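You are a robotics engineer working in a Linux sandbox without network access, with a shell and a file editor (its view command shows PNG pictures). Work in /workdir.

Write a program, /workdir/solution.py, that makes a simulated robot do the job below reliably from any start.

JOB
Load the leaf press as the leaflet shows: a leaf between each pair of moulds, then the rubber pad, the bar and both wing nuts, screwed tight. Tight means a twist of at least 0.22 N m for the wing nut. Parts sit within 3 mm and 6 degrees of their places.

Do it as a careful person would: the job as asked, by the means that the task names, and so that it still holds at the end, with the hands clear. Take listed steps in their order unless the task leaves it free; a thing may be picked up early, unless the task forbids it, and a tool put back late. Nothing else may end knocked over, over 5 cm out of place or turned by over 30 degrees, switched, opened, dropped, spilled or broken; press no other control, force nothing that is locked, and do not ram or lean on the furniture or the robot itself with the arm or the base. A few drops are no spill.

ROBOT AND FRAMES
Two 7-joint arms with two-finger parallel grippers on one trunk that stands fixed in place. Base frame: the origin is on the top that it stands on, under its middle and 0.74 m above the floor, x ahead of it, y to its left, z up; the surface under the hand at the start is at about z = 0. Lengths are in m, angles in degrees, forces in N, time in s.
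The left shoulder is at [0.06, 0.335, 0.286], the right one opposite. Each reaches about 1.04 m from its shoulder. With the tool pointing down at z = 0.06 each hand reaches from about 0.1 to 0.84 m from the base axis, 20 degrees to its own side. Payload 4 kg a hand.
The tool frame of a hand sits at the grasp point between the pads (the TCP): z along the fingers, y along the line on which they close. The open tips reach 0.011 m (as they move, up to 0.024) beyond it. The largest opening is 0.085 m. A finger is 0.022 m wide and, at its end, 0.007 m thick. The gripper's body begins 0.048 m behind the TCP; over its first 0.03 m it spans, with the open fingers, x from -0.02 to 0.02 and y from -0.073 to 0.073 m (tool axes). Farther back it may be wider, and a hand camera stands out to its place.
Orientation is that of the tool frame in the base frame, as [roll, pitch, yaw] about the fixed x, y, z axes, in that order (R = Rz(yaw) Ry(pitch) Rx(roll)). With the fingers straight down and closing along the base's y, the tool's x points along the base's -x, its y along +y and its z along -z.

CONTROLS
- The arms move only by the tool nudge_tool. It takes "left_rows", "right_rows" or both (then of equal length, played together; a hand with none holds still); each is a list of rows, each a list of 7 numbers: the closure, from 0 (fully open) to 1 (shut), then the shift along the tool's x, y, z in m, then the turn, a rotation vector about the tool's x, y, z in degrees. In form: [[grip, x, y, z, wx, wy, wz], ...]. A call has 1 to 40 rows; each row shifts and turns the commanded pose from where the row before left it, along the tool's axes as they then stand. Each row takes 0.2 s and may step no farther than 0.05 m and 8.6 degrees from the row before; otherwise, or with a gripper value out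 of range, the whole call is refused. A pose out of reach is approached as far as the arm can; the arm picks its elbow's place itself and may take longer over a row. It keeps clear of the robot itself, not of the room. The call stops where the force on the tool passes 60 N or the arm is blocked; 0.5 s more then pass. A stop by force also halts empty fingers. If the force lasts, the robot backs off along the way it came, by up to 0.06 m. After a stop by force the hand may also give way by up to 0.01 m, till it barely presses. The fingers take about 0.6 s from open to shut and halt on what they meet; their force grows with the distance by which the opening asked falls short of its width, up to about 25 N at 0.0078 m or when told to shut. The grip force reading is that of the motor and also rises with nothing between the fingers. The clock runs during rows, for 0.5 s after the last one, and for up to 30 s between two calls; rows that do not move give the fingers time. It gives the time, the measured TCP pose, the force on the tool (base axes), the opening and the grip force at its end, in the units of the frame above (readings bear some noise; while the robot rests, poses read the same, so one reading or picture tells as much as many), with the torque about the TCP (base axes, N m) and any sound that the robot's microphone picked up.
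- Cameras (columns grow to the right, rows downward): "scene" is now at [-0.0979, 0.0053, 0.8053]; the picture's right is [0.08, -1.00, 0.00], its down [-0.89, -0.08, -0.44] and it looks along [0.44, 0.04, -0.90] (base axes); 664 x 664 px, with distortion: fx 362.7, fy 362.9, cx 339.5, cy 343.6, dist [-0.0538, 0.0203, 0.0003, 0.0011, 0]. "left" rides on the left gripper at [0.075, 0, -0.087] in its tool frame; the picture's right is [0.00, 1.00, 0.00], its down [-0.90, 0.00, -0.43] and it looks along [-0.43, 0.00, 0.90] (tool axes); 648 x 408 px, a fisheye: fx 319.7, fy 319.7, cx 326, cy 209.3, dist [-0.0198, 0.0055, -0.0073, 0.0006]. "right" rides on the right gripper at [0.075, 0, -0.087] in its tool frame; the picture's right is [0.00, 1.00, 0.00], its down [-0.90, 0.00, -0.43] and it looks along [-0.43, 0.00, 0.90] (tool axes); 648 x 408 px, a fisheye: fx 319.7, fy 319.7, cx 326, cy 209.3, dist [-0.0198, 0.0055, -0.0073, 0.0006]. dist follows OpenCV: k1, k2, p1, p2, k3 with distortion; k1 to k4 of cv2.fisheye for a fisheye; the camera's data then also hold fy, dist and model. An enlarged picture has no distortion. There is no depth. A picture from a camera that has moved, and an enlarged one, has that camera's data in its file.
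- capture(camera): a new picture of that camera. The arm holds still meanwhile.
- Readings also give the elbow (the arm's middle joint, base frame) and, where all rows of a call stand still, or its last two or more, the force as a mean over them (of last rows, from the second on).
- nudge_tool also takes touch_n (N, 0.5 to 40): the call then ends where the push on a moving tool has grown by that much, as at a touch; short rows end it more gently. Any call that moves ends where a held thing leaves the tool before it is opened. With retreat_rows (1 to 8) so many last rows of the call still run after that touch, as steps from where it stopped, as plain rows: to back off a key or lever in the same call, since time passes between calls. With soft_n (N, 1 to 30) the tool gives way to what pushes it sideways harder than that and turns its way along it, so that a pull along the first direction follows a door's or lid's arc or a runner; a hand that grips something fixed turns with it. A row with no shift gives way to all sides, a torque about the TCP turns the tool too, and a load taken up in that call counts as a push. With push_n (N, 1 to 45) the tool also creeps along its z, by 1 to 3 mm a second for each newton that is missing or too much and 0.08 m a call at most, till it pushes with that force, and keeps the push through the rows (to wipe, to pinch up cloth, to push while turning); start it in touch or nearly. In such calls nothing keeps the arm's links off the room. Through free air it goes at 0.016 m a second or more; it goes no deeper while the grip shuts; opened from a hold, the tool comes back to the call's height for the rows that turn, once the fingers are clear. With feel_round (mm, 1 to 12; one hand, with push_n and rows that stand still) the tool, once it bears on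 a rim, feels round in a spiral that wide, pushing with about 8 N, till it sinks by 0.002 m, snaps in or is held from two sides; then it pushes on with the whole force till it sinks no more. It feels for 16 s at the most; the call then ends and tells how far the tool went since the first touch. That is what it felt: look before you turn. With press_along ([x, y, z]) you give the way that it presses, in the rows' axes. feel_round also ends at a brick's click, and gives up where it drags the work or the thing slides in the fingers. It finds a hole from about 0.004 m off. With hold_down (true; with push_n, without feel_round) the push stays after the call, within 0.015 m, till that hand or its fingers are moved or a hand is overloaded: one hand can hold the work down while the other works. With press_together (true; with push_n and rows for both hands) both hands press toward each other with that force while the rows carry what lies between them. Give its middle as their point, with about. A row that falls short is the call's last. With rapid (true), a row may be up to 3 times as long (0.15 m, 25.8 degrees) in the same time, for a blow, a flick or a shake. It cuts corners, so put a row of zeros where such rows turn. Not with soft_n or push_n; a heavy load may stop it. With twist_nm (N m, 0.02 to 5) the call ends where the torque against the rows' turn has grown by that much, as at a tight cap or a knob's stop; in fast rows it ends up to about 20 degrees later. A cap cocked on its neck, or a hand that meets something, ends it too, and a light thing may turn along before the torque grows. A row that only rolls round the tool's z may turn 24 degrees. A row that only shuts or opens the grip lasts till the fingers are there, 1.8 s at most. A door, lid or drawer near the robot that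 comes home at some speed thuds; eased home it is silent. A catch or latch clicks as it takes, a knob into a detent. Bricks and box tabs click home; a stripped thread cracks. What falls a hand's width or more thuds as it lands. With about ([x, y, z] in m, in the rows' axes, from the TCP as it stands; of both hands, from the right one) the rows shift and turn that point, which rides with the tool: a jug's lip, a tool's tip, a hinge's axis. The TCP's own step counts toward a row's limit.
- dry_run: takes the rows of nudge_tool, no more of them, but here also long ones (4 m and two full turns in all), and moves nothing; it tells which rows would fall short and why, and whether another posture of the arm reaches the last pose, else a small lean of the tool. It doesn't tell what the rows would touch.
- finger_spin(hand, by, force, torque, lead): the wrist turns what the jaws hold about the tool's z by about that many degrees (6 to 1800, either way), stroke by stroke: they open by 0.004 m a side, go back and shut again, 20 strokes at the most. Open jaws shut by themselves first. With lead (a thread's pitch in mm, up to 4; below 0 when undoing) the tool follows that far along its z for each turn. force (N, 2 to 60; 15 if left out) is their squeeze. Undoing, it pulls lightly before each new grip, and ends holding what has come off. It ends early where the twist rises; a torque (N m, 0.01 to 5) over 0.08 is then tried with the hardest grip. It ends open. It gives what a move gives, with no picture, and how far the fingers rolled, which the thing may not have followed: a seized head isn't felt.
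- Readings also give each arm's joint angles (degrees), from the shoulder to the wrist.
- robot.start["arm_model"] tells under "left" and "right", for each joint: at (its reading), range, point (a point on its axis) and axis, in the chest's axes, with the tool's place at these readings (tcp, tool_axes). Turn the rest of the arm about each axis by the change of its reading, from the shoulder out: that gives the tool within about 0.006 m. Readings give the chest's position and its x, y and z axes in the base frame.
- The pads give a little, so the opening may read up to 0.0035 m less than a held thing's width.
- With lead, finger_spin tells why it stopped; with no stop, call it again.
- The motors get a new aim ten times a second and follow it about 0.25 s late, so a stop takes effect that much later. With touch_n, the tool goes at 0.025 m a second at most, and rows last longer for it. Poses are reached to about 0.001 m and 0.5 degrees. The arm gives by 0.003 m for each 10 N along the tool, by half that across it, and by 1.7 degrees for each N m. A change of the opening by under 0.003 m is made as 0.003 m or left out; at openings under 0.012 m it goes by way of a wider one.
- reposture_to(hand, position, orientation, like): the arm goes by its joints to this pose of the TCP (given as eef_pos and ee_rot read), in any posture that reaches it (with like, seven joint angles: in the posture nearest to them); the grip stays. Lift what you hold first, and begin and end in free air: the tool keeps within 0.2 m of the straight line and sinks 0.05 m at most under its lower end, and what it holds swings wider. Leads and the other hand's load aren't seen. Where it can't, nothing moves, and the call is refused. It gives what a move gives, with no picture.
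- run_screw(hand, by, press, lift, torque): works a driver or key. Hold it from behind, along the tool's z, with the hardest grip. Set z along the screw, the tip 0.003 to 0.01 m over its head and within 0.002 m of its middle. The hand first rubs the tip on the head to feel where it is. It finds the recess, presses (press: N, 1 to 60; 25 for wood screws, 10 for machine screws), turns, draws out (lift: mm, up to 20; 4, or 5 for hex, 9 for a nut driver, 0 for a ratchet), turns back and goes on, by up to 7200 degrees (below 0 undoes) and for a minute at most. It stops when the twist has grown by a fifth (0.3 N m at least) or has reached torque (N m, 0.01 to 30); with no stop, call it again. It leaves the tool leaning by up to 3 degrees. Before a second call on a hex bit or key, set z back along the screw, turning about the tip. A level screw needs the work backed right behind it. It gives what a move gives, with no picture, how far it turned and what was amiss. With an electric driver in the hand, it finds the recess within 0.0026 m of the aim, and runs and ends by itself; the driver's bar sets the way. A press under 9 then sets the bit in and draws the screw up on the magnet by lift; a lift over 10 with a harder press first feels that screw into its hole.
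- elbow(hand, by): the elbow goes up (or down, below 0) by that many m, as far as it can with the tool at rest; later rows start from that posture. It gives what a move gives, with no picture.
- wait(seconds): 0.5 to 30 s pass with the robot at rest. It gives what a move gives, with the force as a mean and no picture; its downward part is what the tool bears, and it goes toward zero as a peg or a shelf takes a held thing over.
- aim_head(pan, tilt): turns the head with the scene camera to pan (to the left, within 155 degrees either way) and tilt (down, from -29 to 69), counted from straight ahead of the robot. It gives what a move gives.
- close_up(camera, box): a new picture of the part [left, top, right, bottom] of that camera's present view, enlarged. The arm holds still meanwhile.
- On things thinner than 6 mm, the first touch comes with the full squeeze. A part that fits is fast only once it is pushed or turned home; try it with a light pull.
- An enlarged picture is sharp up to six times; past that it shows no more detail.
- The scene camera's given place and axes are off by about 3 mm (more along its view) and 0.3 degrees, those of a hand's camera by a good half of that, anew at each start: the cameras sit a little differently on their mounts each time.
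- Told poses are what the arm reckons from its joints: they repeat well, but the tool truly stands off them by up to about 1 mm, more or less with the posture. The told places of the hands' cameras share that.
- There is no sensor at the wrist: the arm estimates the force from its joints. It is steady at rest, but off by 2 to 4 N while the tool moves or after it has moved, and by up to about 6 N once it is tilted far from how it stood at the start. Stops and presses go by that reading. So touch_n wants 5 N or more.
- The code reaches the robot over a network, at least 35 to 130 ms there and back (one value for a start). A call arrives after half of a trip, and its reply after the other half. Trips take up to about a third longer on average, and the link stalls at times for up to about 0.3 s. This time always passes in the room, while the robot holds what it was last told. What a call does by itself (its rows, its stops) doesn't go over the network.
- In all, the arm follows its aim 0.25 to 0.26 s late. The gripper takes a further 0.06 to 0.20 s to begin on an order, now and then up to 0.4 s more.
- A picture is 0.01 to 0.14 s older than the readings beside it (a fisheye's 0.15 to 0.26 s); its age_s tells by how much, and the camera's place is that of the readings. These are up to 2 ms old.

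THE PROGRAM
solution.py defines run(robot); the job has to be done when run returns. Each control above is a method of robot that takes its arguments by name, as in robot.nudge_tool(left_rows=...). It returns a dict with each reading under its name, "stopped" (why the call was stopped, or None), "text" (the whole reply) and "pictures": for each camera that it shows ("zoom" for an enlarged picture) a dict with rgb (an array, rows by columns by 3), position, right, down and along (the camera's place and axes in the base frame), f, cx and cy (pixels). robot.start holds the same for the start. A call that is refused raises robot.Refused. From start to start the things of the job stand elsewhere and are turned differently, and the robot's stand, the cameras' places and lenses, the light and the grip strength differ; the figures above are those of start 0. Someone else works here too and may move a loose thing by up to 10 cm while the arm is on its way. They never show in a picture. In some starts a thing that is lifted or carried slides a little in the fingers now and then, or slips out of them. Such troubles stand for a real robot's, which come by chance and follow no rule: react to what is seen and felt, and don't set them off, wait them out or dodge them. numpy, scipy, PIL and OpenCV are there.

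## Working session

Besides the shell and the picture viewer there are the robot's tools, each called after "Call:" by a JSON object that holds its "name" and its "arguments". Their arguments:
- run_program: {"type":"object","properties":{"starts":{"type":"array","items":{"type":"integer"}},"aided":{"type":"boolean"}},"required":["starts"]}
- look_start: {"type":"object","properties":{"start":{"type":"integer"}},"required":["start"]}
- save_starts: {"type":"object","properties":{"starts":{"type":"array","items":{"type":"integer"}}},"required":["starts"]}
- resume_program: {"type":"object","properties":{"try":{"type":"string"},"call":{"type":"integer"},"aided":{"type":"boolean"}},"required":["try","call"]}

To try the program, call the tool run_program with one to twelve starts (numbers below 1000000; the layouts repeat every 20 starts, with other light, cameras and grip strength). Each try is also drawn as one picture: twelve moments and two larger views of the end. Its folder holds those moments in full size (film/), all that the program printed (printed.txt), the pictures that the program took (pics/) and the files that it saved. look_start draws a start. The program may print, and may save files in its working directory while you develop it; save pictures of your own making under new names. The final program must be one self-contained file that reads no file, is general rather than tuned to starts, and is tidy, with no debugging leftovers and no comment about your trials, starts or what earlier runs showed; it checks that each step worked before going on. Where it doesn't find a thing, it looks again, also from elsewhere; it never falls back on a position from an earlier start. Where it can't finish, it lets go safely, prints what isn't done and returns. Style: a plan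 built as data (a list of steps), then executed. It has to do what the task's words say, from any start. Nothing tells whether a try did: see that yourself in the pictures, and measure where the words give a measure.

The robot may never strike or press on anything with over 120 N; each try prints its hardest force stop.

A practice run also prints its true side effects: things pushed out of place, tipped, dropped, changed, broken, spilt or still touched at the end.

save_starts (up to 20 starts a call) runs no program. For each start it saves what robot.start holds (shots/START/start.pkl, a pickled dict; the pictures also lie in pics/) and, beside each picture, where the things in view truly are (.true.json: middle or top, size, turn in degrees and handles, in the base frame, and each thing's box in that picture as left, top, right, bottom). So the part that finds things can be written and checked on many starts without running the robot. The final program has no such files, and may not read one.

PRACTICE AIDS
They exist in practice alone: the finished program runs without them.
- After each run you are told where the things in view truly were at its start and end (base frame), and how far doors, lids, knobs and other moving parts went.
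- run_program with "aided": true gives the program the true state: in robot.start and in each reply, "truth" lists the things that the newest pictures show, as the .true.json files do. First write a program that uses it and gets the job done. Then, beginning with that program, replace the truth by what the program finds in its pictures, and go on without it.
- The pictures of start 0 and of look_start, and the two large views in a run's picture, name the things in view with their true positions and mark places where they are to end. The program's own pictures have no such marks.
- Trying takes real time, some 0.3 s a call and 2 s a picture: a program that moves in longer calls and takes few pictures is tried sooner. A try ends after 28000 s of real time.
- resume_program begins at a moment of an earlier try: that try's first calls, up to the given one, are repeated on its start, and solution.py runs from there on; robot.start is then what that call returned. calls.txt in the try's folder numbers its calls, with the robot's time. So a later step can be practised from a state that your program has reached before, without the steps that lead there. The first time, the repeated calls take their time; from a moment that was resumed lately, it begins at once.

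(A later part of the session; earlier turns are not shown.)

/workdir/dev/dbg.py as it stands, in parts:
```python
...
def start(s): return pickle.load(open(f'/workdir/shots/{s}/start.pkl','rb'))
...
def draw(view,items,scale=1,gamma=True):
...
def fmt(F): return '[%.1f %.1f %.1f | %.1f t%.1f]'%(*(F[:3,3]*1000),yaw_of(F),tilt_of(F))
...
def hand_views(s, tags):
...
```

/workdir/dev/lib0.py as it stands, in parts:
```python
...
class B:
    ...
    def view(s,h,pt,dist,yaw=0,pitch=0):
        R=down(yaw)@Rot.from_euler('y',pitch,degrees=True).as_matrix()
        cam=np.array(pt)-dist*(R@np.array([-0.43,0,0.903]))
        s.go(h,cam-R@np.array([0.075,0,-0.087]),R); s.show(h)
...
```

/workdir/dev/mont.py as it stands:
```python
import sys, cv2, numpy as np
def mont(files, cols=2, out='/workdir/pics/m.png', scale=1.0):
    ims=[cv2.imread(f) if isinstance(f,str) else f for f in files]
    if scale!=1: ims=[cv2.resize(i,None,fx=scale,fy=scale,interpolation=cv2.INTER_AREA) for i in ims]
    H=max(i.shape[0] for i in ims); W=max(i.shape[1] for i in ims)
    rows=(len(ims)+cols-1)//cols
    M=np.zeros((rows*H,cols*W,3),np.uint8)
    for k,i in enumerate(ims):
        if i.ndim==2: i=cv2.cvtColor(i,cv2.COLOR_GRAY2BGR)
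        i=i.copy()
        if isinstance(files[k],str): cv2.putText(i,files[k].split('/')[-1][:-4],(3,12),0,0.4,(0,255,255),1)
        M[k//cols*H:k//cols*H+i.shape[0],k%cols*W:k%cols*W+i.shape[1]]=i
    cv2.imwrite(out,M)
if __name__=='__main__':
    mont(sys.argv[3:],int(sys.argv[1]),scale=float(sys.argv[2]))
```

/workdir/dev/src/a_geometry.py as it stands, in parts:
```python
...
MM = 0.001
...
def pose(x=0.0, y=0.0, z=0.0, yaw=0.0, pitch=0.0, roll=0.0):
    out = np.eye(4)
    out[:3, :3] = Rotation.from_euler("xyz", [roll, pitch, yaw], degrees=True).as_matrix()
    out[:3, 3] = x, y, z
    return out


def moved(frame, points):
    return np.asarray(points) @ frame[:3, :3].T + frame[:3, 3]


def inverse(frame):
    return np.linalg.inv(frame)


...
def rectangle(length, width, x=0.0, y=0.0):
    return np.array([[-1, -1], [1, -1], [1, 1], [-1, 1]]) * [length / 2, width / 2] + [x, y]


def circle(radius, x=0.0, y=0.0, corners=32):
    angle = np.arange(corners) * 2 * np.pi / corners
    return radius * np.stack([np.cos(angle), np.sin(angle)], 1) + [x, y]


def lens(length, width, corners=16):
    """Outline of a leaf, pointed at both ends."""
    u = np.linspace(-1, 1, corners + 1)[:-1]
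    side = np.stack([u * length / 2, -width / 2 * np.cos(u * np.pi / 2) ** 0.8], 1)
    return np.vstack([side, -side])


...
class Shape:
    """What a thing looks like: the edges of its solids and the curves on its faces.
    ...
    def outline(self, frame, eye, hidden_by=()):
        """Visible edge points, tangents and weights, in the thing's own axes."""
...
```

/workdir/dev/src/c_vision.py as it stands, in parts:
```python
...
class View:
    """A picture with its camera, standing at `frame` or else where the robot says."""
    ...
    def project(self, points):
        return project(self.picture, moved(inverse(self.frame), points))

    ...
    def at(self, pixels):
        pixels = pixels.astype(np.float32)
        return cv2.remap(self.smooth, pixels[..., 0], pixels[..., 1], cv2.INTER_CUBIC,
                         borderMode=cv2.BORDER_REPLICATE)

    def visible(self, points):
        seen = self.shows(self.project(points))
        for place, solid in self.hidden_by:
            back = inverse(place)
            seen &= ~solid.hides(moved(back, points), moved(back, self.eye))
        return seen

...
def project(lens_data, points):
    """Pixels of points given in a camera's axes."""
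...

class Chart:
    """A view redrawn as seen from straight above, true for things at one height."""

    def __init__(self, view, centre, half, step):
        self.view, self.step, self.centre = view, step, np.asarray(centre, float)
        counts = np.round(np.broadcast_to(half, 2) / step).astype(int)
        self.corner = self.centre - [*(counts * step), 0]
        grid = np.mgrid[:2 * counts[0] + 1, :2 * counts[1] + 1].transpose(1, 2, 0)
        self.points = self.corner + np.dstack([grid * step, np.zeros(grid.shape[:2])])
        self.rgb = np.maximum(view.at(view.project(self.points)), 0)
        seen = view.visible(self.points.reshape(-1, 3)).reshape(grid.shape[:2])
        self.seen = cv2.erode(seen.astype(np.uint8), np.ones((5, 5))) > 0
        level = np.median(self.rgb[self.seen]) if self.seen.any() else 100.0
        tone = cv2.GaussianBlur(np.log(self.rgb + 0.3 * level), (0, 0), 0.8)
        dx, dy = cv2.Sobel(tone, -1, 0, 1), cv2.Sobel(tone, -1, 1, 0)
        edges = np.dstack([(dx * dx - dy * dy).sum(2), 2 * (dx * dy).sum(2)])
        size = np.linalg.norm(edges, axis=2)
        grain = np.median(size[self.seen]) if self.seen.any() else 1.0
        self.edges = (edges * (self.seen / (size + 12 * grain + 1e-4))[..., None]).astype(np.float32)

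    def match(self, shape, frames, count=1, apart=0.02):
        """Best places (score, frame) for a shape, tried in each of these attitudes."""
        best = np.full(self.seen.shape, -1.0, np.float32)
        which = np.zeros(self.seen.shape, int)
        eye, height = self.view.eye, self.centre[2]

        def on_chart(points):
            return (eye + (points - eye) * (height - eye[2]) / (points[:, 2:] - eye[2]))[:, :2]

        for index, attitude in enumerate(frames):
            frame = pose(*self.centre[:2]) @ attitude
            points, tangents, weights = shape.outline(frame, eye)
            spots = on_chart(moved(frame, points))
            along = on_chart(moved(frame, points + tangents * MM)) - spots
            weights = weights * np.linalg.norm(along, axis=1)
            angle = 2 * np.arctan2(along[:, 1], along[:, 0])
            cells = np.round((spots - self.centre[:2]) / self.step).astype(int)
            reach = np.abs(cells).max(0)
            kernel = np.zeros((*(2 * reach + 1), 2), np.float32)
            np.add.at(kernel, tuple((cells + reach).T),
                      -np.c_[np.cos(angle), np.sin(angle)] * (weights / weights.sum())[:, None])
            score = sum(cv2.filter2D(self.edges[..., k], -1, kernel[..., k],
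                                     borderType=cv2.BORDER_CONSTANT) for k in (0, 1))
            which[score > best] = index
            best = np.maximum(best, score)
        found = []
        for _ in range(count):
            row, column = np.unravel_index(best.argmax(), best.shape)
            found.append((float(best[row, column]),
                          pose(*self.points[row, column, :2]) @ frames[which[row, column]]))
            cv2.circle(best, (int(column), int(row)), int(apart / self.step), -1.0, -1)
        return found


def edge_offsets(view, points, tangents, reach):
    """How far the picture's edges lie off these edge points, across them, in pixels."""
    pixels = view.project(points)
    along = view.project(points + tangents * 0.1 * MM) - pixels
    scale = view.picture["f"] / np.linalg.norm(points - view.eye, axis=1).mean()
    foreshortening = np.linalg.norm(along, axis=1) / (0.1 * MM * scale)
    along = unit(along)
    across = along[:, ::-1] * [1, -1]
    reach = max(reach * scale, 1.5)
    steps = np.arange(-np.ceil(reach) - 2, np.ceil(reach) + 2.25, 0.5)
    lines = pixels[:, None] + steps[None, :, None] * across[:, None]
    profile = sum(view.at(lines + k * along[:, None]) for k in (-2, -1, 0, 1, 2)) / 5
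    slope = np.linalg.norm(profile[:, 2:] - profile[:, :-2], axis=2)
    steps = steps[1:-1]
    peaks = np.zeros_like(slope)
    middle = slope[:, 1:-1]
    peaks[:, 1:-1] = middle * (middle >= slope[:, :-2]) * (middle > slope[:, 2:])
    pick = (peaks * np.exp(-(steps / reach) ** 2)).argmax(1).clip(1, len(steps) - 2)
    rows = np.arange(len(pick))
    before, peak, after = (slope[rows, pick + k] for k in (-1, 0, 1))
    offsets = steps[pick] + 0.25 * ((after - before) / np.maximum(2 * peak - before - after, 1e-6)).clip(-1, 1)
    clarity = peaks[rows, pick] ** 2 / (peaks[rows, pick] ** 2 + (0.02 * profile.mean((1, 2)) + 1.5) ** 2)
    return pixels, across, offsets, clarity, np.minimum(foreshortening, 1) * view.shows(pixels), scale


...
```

View /workdir/pics/m.png

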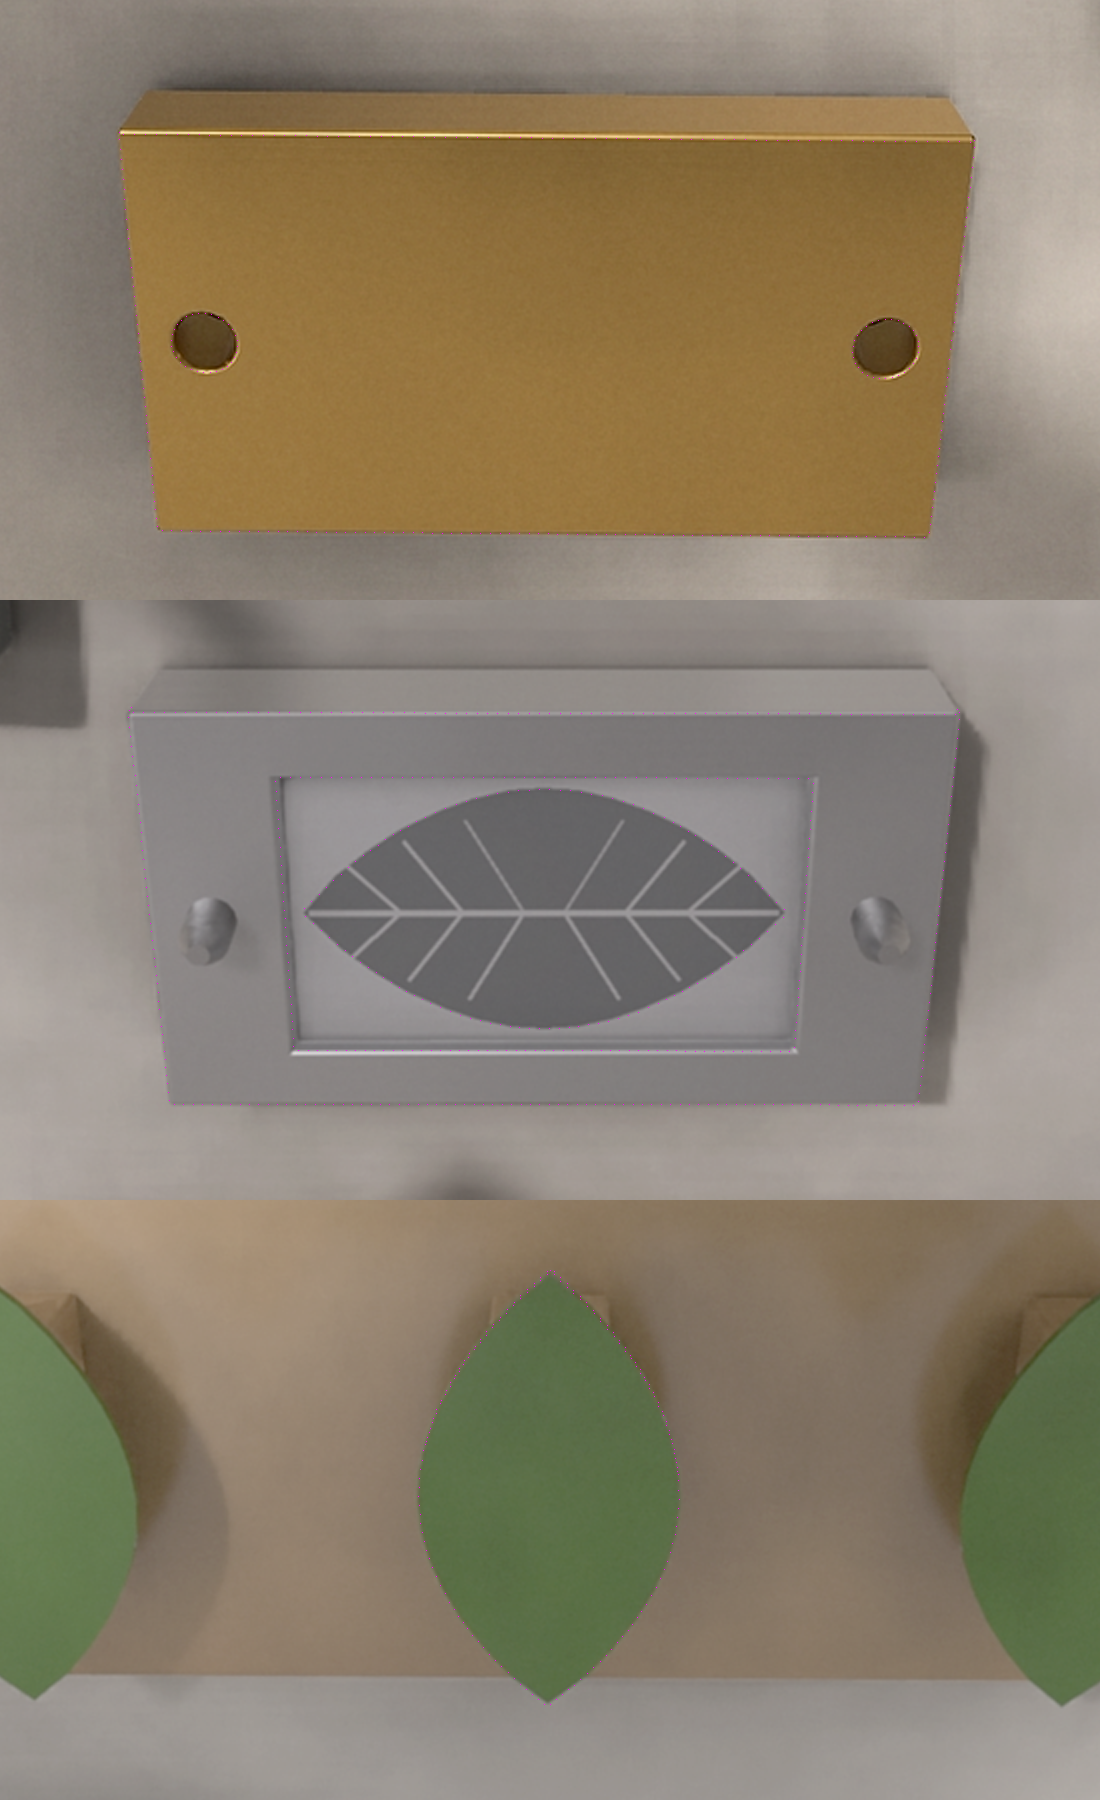

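```bash
cd /workdir; python3 - <<'EOF'
p='dev/src/a_geometry.py'; s=open(p).read()
s=s.replace("-width / 2 * np.cos(u * np.pi / 2) ** 0.8]","-width / 2 * (1 - np.abs(u) ** 2.06)]")
open(p,'w').write(s)
EOF
cat > /tmp/a.py <<'EOF'
exec(open('/workdir/dev/dbg.py').read())
PR=Shape(marks=[(rectangle(330,100),18,1)],spacing=3)
ims=[];res={}
for s in range(20):
    st=start(s); v=View(st['pictures']['scene'])
    c=Chart(v,(0.33,0,0.018),(0.2,0.4),2*MM)
    f=c.match(PR,[pose(yaw=y) for y in np.arange(70,110,1.5)],3)
    F,sup=fit(PR,f[0][1],[v],FLAT,reach=4*MM); res[s]=F
    tr={(t['name'],tuple(t['centre'])):t for cc in('scene','left','right') for t in json.load(open(f'shots/{s}/pics/000_{cc}.true.json'))['things']}
    lv=np.mean([t['centre'] for t in tr.values() if t['name']=='leaf blank'],0)
    print(s,[round(x[0],2) for x in f],fmt(F),'%.2f'%sup,'rack in press',moved(inverse(F),lv)*1000)
    A,B=np.meshgrid(np.arange(0.8,-0.75,-0.004),np.arange(-0.55,0.4,0.004))
    P=moved(F,np.stack([A,B,0*A],-1)); im=v.at(v.project(P)).clip(0,255); im=255*(im/np.percentile(im,95)).clip(0,1)
    ims.append(im[...,::-1].astype(np.uint8))
pickle.dump(res,open('dev/press.pkl','wb'))
mont(ims,4)
EOF
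python3 /tmp/a.py
```

```text
0 [0.8, 0.62, 0.6] [330.5 28.1 0.0 | 91.1 t0.0] 0.75 rack in press [ 267.9  -162.98   19.  ]
1 [0.8, 0.61, 0.61] [332.4 -71.2 0.0 | 89.8 t0.0] 0.99 rack in press [ 273.38 -141.41   19.  ]
2 [0.82, 0.65, 0.64] [280.7 77.7 0.0 | 90.1 t0.0] 0.98 rack in press [ 255.94 -152.88   19.  ]
3 [0.86, 0.66, 0.65] [334.5 -76.4 0.0 | 89.6 t0.0] 0.99 rack in press [ 222.37 -132.93   19.  ]
4 [0.83, 0.66, 0.64] [329.5 -69.8 0.0 | 89.4 t0.0] 0.95 rack in press [ 256.42 -144.58   19.  ]
5 [0.76, 0.62, 0.61] [335.7 23.0 0.0 | 89.9 t0.0] 0.86 rack in press [ 301.31 -118.65   19.  ]
6 [0.82, 0.66, 0.62] [335.2 -72.1 0.0 | 89.6 t0.0] 0.99 rack in press [ 285.14 -158.9    19.  ]
7 [0.81, 0.63, 0.62] [331.7 -17.9 0.0 | 89.3 t0.0] 0.82 rack in press [ 238.83 -150.39   19.  ]
8 [0.81, 0.64, 0.64] [283.8 31.6 0.0 | 89.9 t0.0] 0.99 rack in press [ 245.75 -149.08   19.  ]
9 [0.79, 0.65, 0.61] [335.8 31.7 0.0 | 89.6 t0.0] 0.95 rack in press [ 253.26 -145.53   19.  ]
10 [0.76, 0.58, 0.57] [332.4 27.2 0.0 | 88.4 t0.0] 0.75 rack in press [ 296.04 -126.57   19.  ]
11 [0.76, 0.65, 0.6] [335.7 28.5 0.0 | 89.0 t0.0] 0.62 rack in press [ 252.77 -136.08   19.  ]
12 [0.75, 0.61, 0.59] [333.5 23.7 0.0 | 89.0 t0.0] 0.73 rack in press [ 281.66 -132.6    19.  ]
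13 [0.83, 0.64, 0.63] [335.0 -74.1 0.0 | 89.6 t0.0] 0.69 rack in press [ 259.09 -146.3    19.  ]
14 [0.78, 0.61, 0.61] [330.1 23.6 0.0 | 89.4 t0.0] 0.84 rack in press [ 312.71 -132.74   19.  ]
15 [0.79, 0.63, 0.62] [335.3 75.3 0.0 | 89.7 t0.0] 0.82 rack in press [ 259.35 -132.     19.  ]
16 [0.84, 0.64, 0.61] [338.3 -74.0 0.0 | 88.5 t0.0] 0.75 rack in press [ 274.38 -118.21   19.  ]
17 [0.78, 0.61, 0.61] [286.7 26.4 0.0 | 90.0 t0.0] 0.71 rack in press [ 262.72 -156.29   19.  ]
18 [0.85, 0.65, 0.63] [338.7 -72.8 0.0 | 89.6 t0.0] 0.65 rack in press [ 243.72 -145.93   19.  ]
19 [0.85, 0.74, 0.65] [336.3 -69.7 0.0 | 89.0 t0.0] 0.78 rack in press [ 256.15 -142.48   19.  ]
```

View /workdir/pics/m.png

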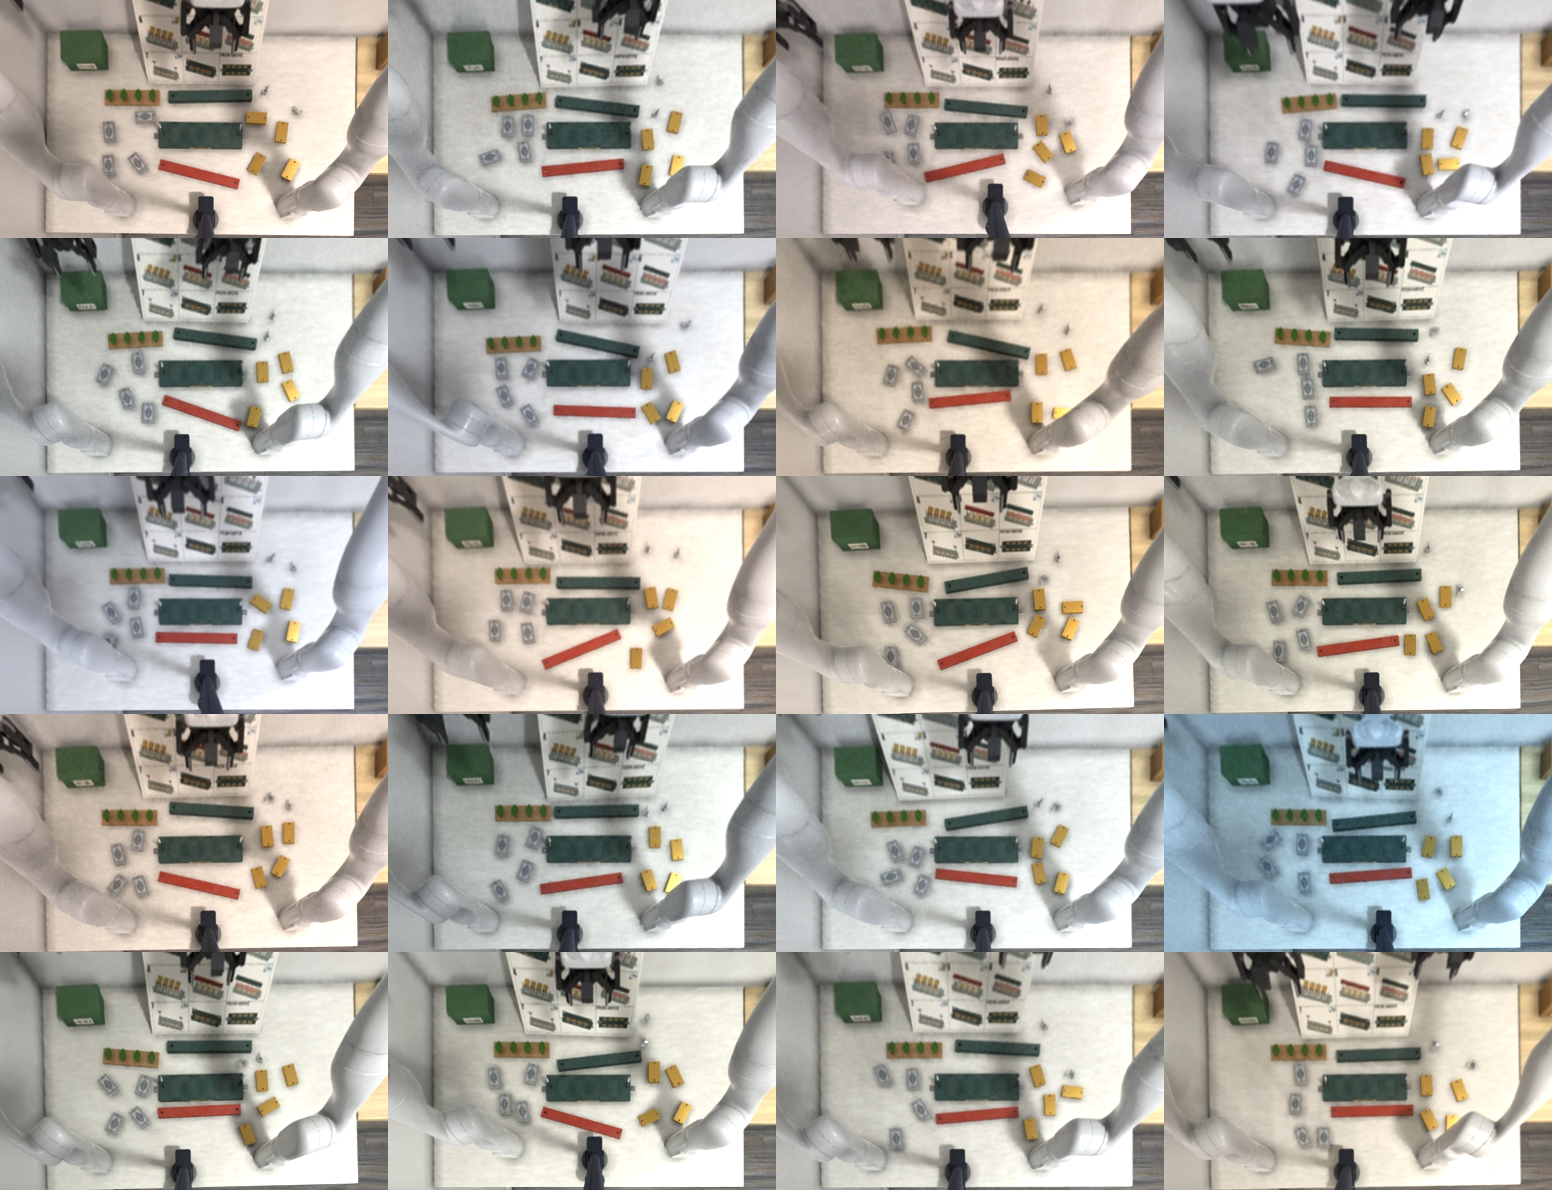

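```bash
cd /workdir; cat > /tmp/a.py <<'EOF'
exec(open('/workdir/dev/dbg.py').read())
vs,tr=hand_views(0,['scene']); v=vs[0][0]
im=cv2.resize(v.rgb[60:330,130:500,::-1].astype(np.uint8),None,fx=3,fy=3,interpolation=cv2.INTER_CUBIC)
cv2.imwrite('pics/m.png',im)
EOF
python3 /tmp/a.py
```

```text
(no output)
```

View /workdir/pics/m.png

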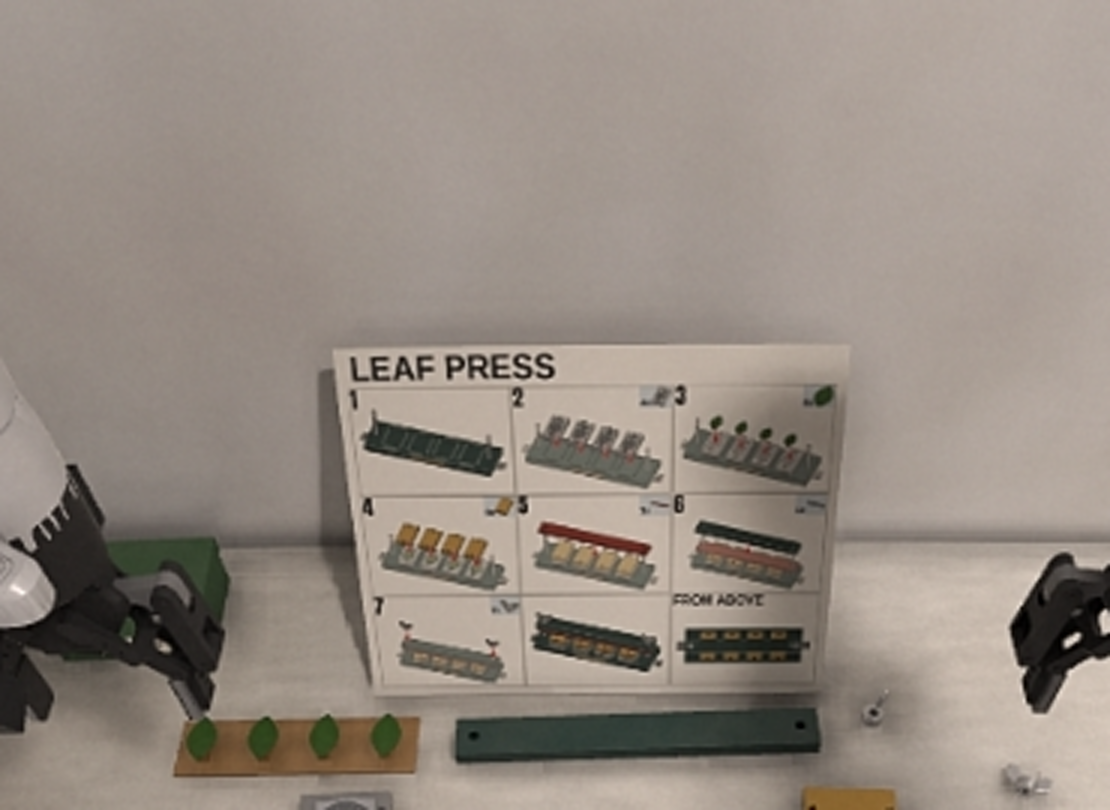

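```bash
cd /workdir; python3 - <<'EOF'
p='dev/src/c_vision.py'; s=open(p).read()
old=s[s.index('class Chart:'):s.index('def edge_offsets')]
new='''class Chart:
    """A view redrawn square to the xy plane of a frame, true for things in that plane."""

    def __init__(self, view, frame, half, step):
        self.view, self.frame, self.step = view, frame, step
        counts = np.round(np.broadcast_to(half, 2) / step).astype(int)
        grid = np.mgrid[-counts[0]:counts[0] + 1, -counts[1]:counts[1] + 1].transpose(1, 2, 0)
        self.grid = np.dstack([grid * step, np.zeros(grid.shape[:2])])
        self.points = moved(frame, self.grid)
        self.rgb = np.maximum(view.at(view.project(self.points)), 0)
        seen = view.visible(self.points.reshape(-1, 3)).reshape(grid.shape[:2])
        self.seen = cv2.erode(seen.astype(np.uint8), np.ones((5, 5))) > 0
        level = np.median(self.rgb[self.seen]) if self.seen.any() else 100.0
        tone = cv2.GaussianBlur(np.log(self.rgb + 0.3 * level + 1), (0, 0), 0.8)
        dx, dy = cv2.Sobel(tone, -1, 0, 1), cv2.Sobel(tone, -1, 1, 0)
        edges = np.dstack([(dx * dx - dy * dy).sum(2), 2 * (dx * dy).sum(2)])
        size = np.linalg.norm(edges, axis=2)
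        grain = np.median(size[self.seen]) if self.seen.any() else 1.0
        self.edges = (edges * (self.seen / (size + 12 * grain + 1e-4))[..., None]).astype(np.float32)

    def match(self, shape, attitudes, count=1, apart=0.02):
        """Best places (score, frame) for a shape, tried in these attitudes to the chart."""
        best = np.full(self.seen.shape, -1.0, np.float32)
        which = np.zeros(self.seen.shape, int)
        eye = moved(inverse(self.frame), self.view.eye)

        def on_chart(points):
            return (eye + (points - eye) * eye[2] / (eye[2] - points[:, 2:]))[:, :2]

        for index, attitude in enumerate(attitudes):
            points, tangents, weights = shape.outline(attitude, eye)
            spots = on_chart(moved(attitude, points))
            along = on_chart(moved(attitude, points + tangents * MM)) - spots
            weights = weights * np.linalg.norm(along, axis=1)
            angle = 2 * np.arctan2(along[:, 1], along[:, 0])
            cells = np.round(spots / self.step).astype(int)
            reach = np.abs(cells).max(0)
            kernel = np.zeros((*(2 * reach + 1), 2), np.float32)
            np.add.at(kernel, tuple((cells + reach).T),
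                      -np.c_[np.cos(angle), np.sin(angle)] * (weights / weights.sum())[:, None])
            score = sum(cv2.filter2D(self.edges[..., k], -1, kernel[..., k],
                                     borderType=cv2.BORDER_CONSTANT) for k in (0, 1))
            which[score > best] = index
            best = np.maximum(best, score)
        found = []
        for _ in range(count):
            cell = np.unravel_index(best.argmax(), best.shape)
            found.append((float(best[cell]), self.frame @ pose(*self.grid[cell]) @ attitudes[which[cell]]))
            cv2.circle(best, (int(cell[1]), int(cell[0])), int(apart / self.step), -1.0, -1)
        return found


'''
s=s.replace(old,new); open(p,'w').write(s)
EOF
cat > /tmp/a.py <<'EOF'
exec(open('/workdir/dev/dbg.py').read())
from scipy.optimize import least_squares
vs,tr=hand_views(0,['scene']); v=vs[0][0]
cv=lambda L:(np.array(L)+0.5)/3-0.5+[130,60]
U=cv([(374,695),(817,691),(850,345),(333,349)])
def fr(p): return pose(p[0],p[1],0,p[2],pitch=-p[3])
def res(p): return (v.project(moved(fr(p),[[0,p[4]/2,0],[0,-p[4]/2,0],[p[5],-p[4]/2,0],[p[5],p[4]/2,0]]))-U).ravel()
r=least_squares(res,[0.55,0,0,70,0.4,0.3]); print(r.x*[1000,1000,1,1,1000,1000],r.fun); F=fr(r.x)
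for u in cv([(381,686),(524,685),(668,684),(809,682),(370,596),(358,495),(346,387),(837,383)]):
    q=least_squares(lambda a:v.project(moved(F,[a[0],a[1],0]))-u,[0.1,0]); print(q.x*1000)
# rack and box
for n,u,z in [('rack',(174,775),0.006),('rack',(416,772),0.006),('rack',(420,717),0.006),('rack',(187,720),0.006),('box top',(216,537),0.07),('wall',(1000,545),0)]:
    q=least_squares(lambda a:v.project(np.array([a[0],a[1],z]))-cv([u])[0],[0.4,0]); print(n,q.x*1000)
ims=[]
for s in (0,17):
    vs,tr=hand_views(s,['survey','survey2'])
    ims+=[draw(v,[]) for v,_,_ in vs[1:]]
mont(ims,2)
EOF
python3 /tmp/a.py
```

```text
[546.38  29.91   0.25  60.84 417.44 300.64] [ 0.35 -0.26  0.46  0.25 -0.39  0.13 -0.3  -0.12]
[  8.23 202.12]
[ 8.11 67.73]
[  8.31 -67.06]
[   9.83 -199.09]
[ 94.83 202.04]
[184.01 201.83]
[271.3  201.09]
[ 272.03 -201.67]
rack [450.64 408.39]
rack [452.85 189.69]
rack [513.97 192.02]
rack [511.99 409.22]
box top [681.44 394.31]
wall [ 740.48 -385.51]
```

View /workdir/pics/m.png

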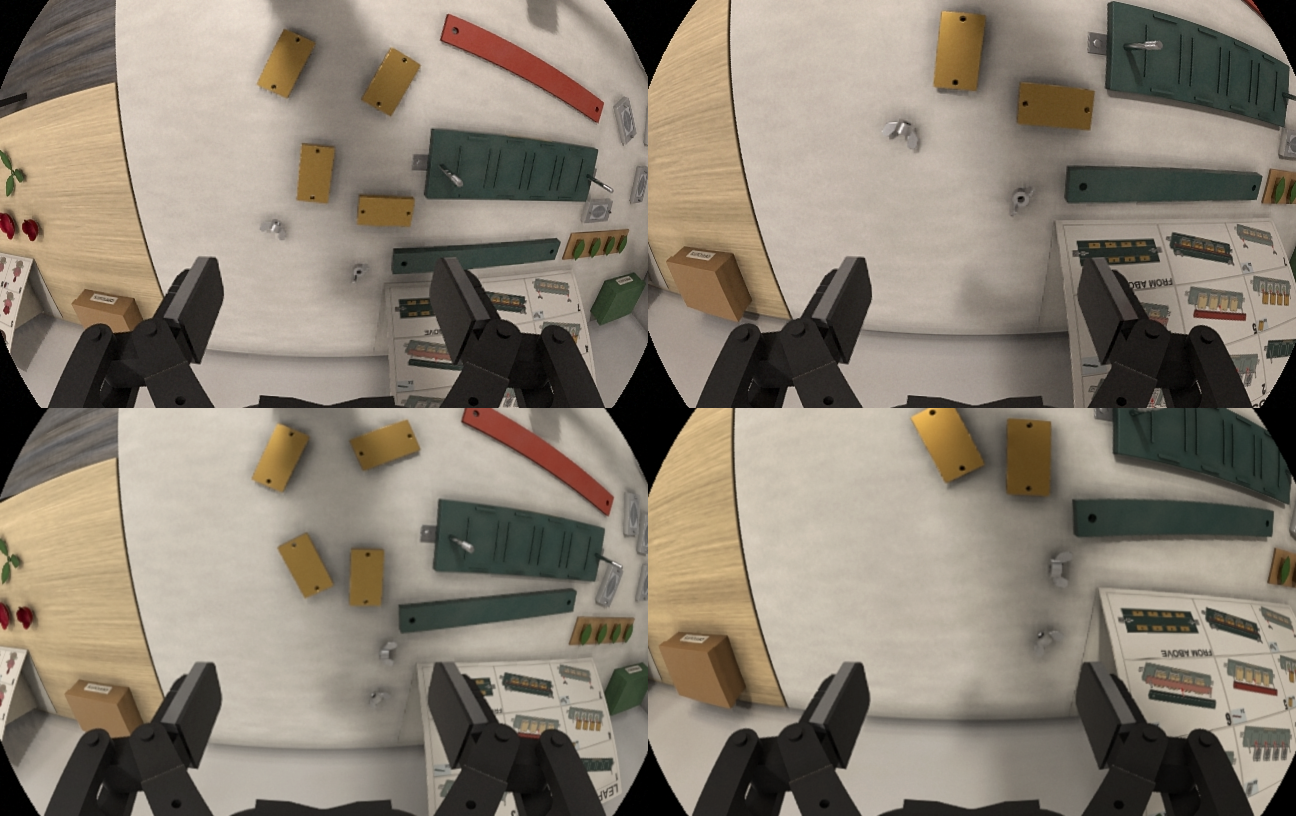

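```bash
cd /workdir
cat > /tmp/a.py <<'EOF'
exec(open('/workdir/dev/dbg.py').read())
ims=[]
for s,k in ((17,0),(0,1),(19,0)):
    vs,tr=hand_views(s,['nut']); v,T,l=vs[k]; t=[t for t in tr if t['name']=='wing nut'][k]
    c=Chart(v,pose(*t['centre'][:2],0.0105,t['yaw']),0.025,0.0001)
    im=(255*(c.rgb/255)**0.7).astype(np.uint8)[...,::-1].copy()
    for j in range(0,501,50):
        for i in range(0,501,50): cv2.circle(im,(i,j),1,(0,0,255),-1)
    ims.append(im); print(t)
for s,k in ((1,0),(9,0),(3,0)):
    vs,tr=hand_views(s,['nut']); v,T,l=vs[k]; t=[t for t in tr if t['name']=='wing nut'][k]
    c=Chart(v,pose(*t['centre'][:2],0.011,t['yaw']),0.025,0.0001)
    im=(255*(c.rgb/255)**0.7).astype(np.uint8)[...,::-1].copy()
    for j in range(0,501,50):
        for i in range(0,501,50): cv2.circle(im,(i,j),1,(0,0,255),-1)
    ims.append(im); print(t)
mont(ims,3)
EOF
python3 /tmp/a.py
```

```text
{'name': 'wing nut', 'centre': [0.471, -0.197, 0.01], 'size': [0.041, 0.019, 0.023], 'yaw': 177.0, 'tilt': 90, 'foot_top_z': [0.0, 0.019]}
{'name': 'wing nut', 'centre': [0.44, -0.359, 0.01], 'size': [0.041, 0.019, 0.023], 'yaw': 61.0, 'tilt': 90, 'foot_top_z': [0.0, 0.019]}
{'name': 'wing nut', 'centre': [0.504, -0.356, 0.01], 'size': [0.041, 0.019, 0.023], 'yaw': 174.0, 'tilt': 90, 'foot_top_z': [0.0, 0.019]}
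{'name': 'wing nut', 'centre': [0.421, -0.341, 0.012], 'size': [0.041, 0.019, 0.023], 'yaw': -37.0, 'tilt': 0, 'foot_top_z': [0.0, 0.023]}
{'name': 'wing nut', 'centre': [0.583, -0.212, 0.012], 'size': [0.041, 0.019, 0.023], 'yaw': 9.0, 'tilt': 0, 'foot_top_z': [0.0, 0.023]}
{'name': 'wing nut', 'centre': [0.42, -0.374, 0.012], 'size': [0.041, 0.019, 0.023], 'yaw': -46.0, 'tilt': 0, 'foot_top_z': [0.0, 0.023]}
```

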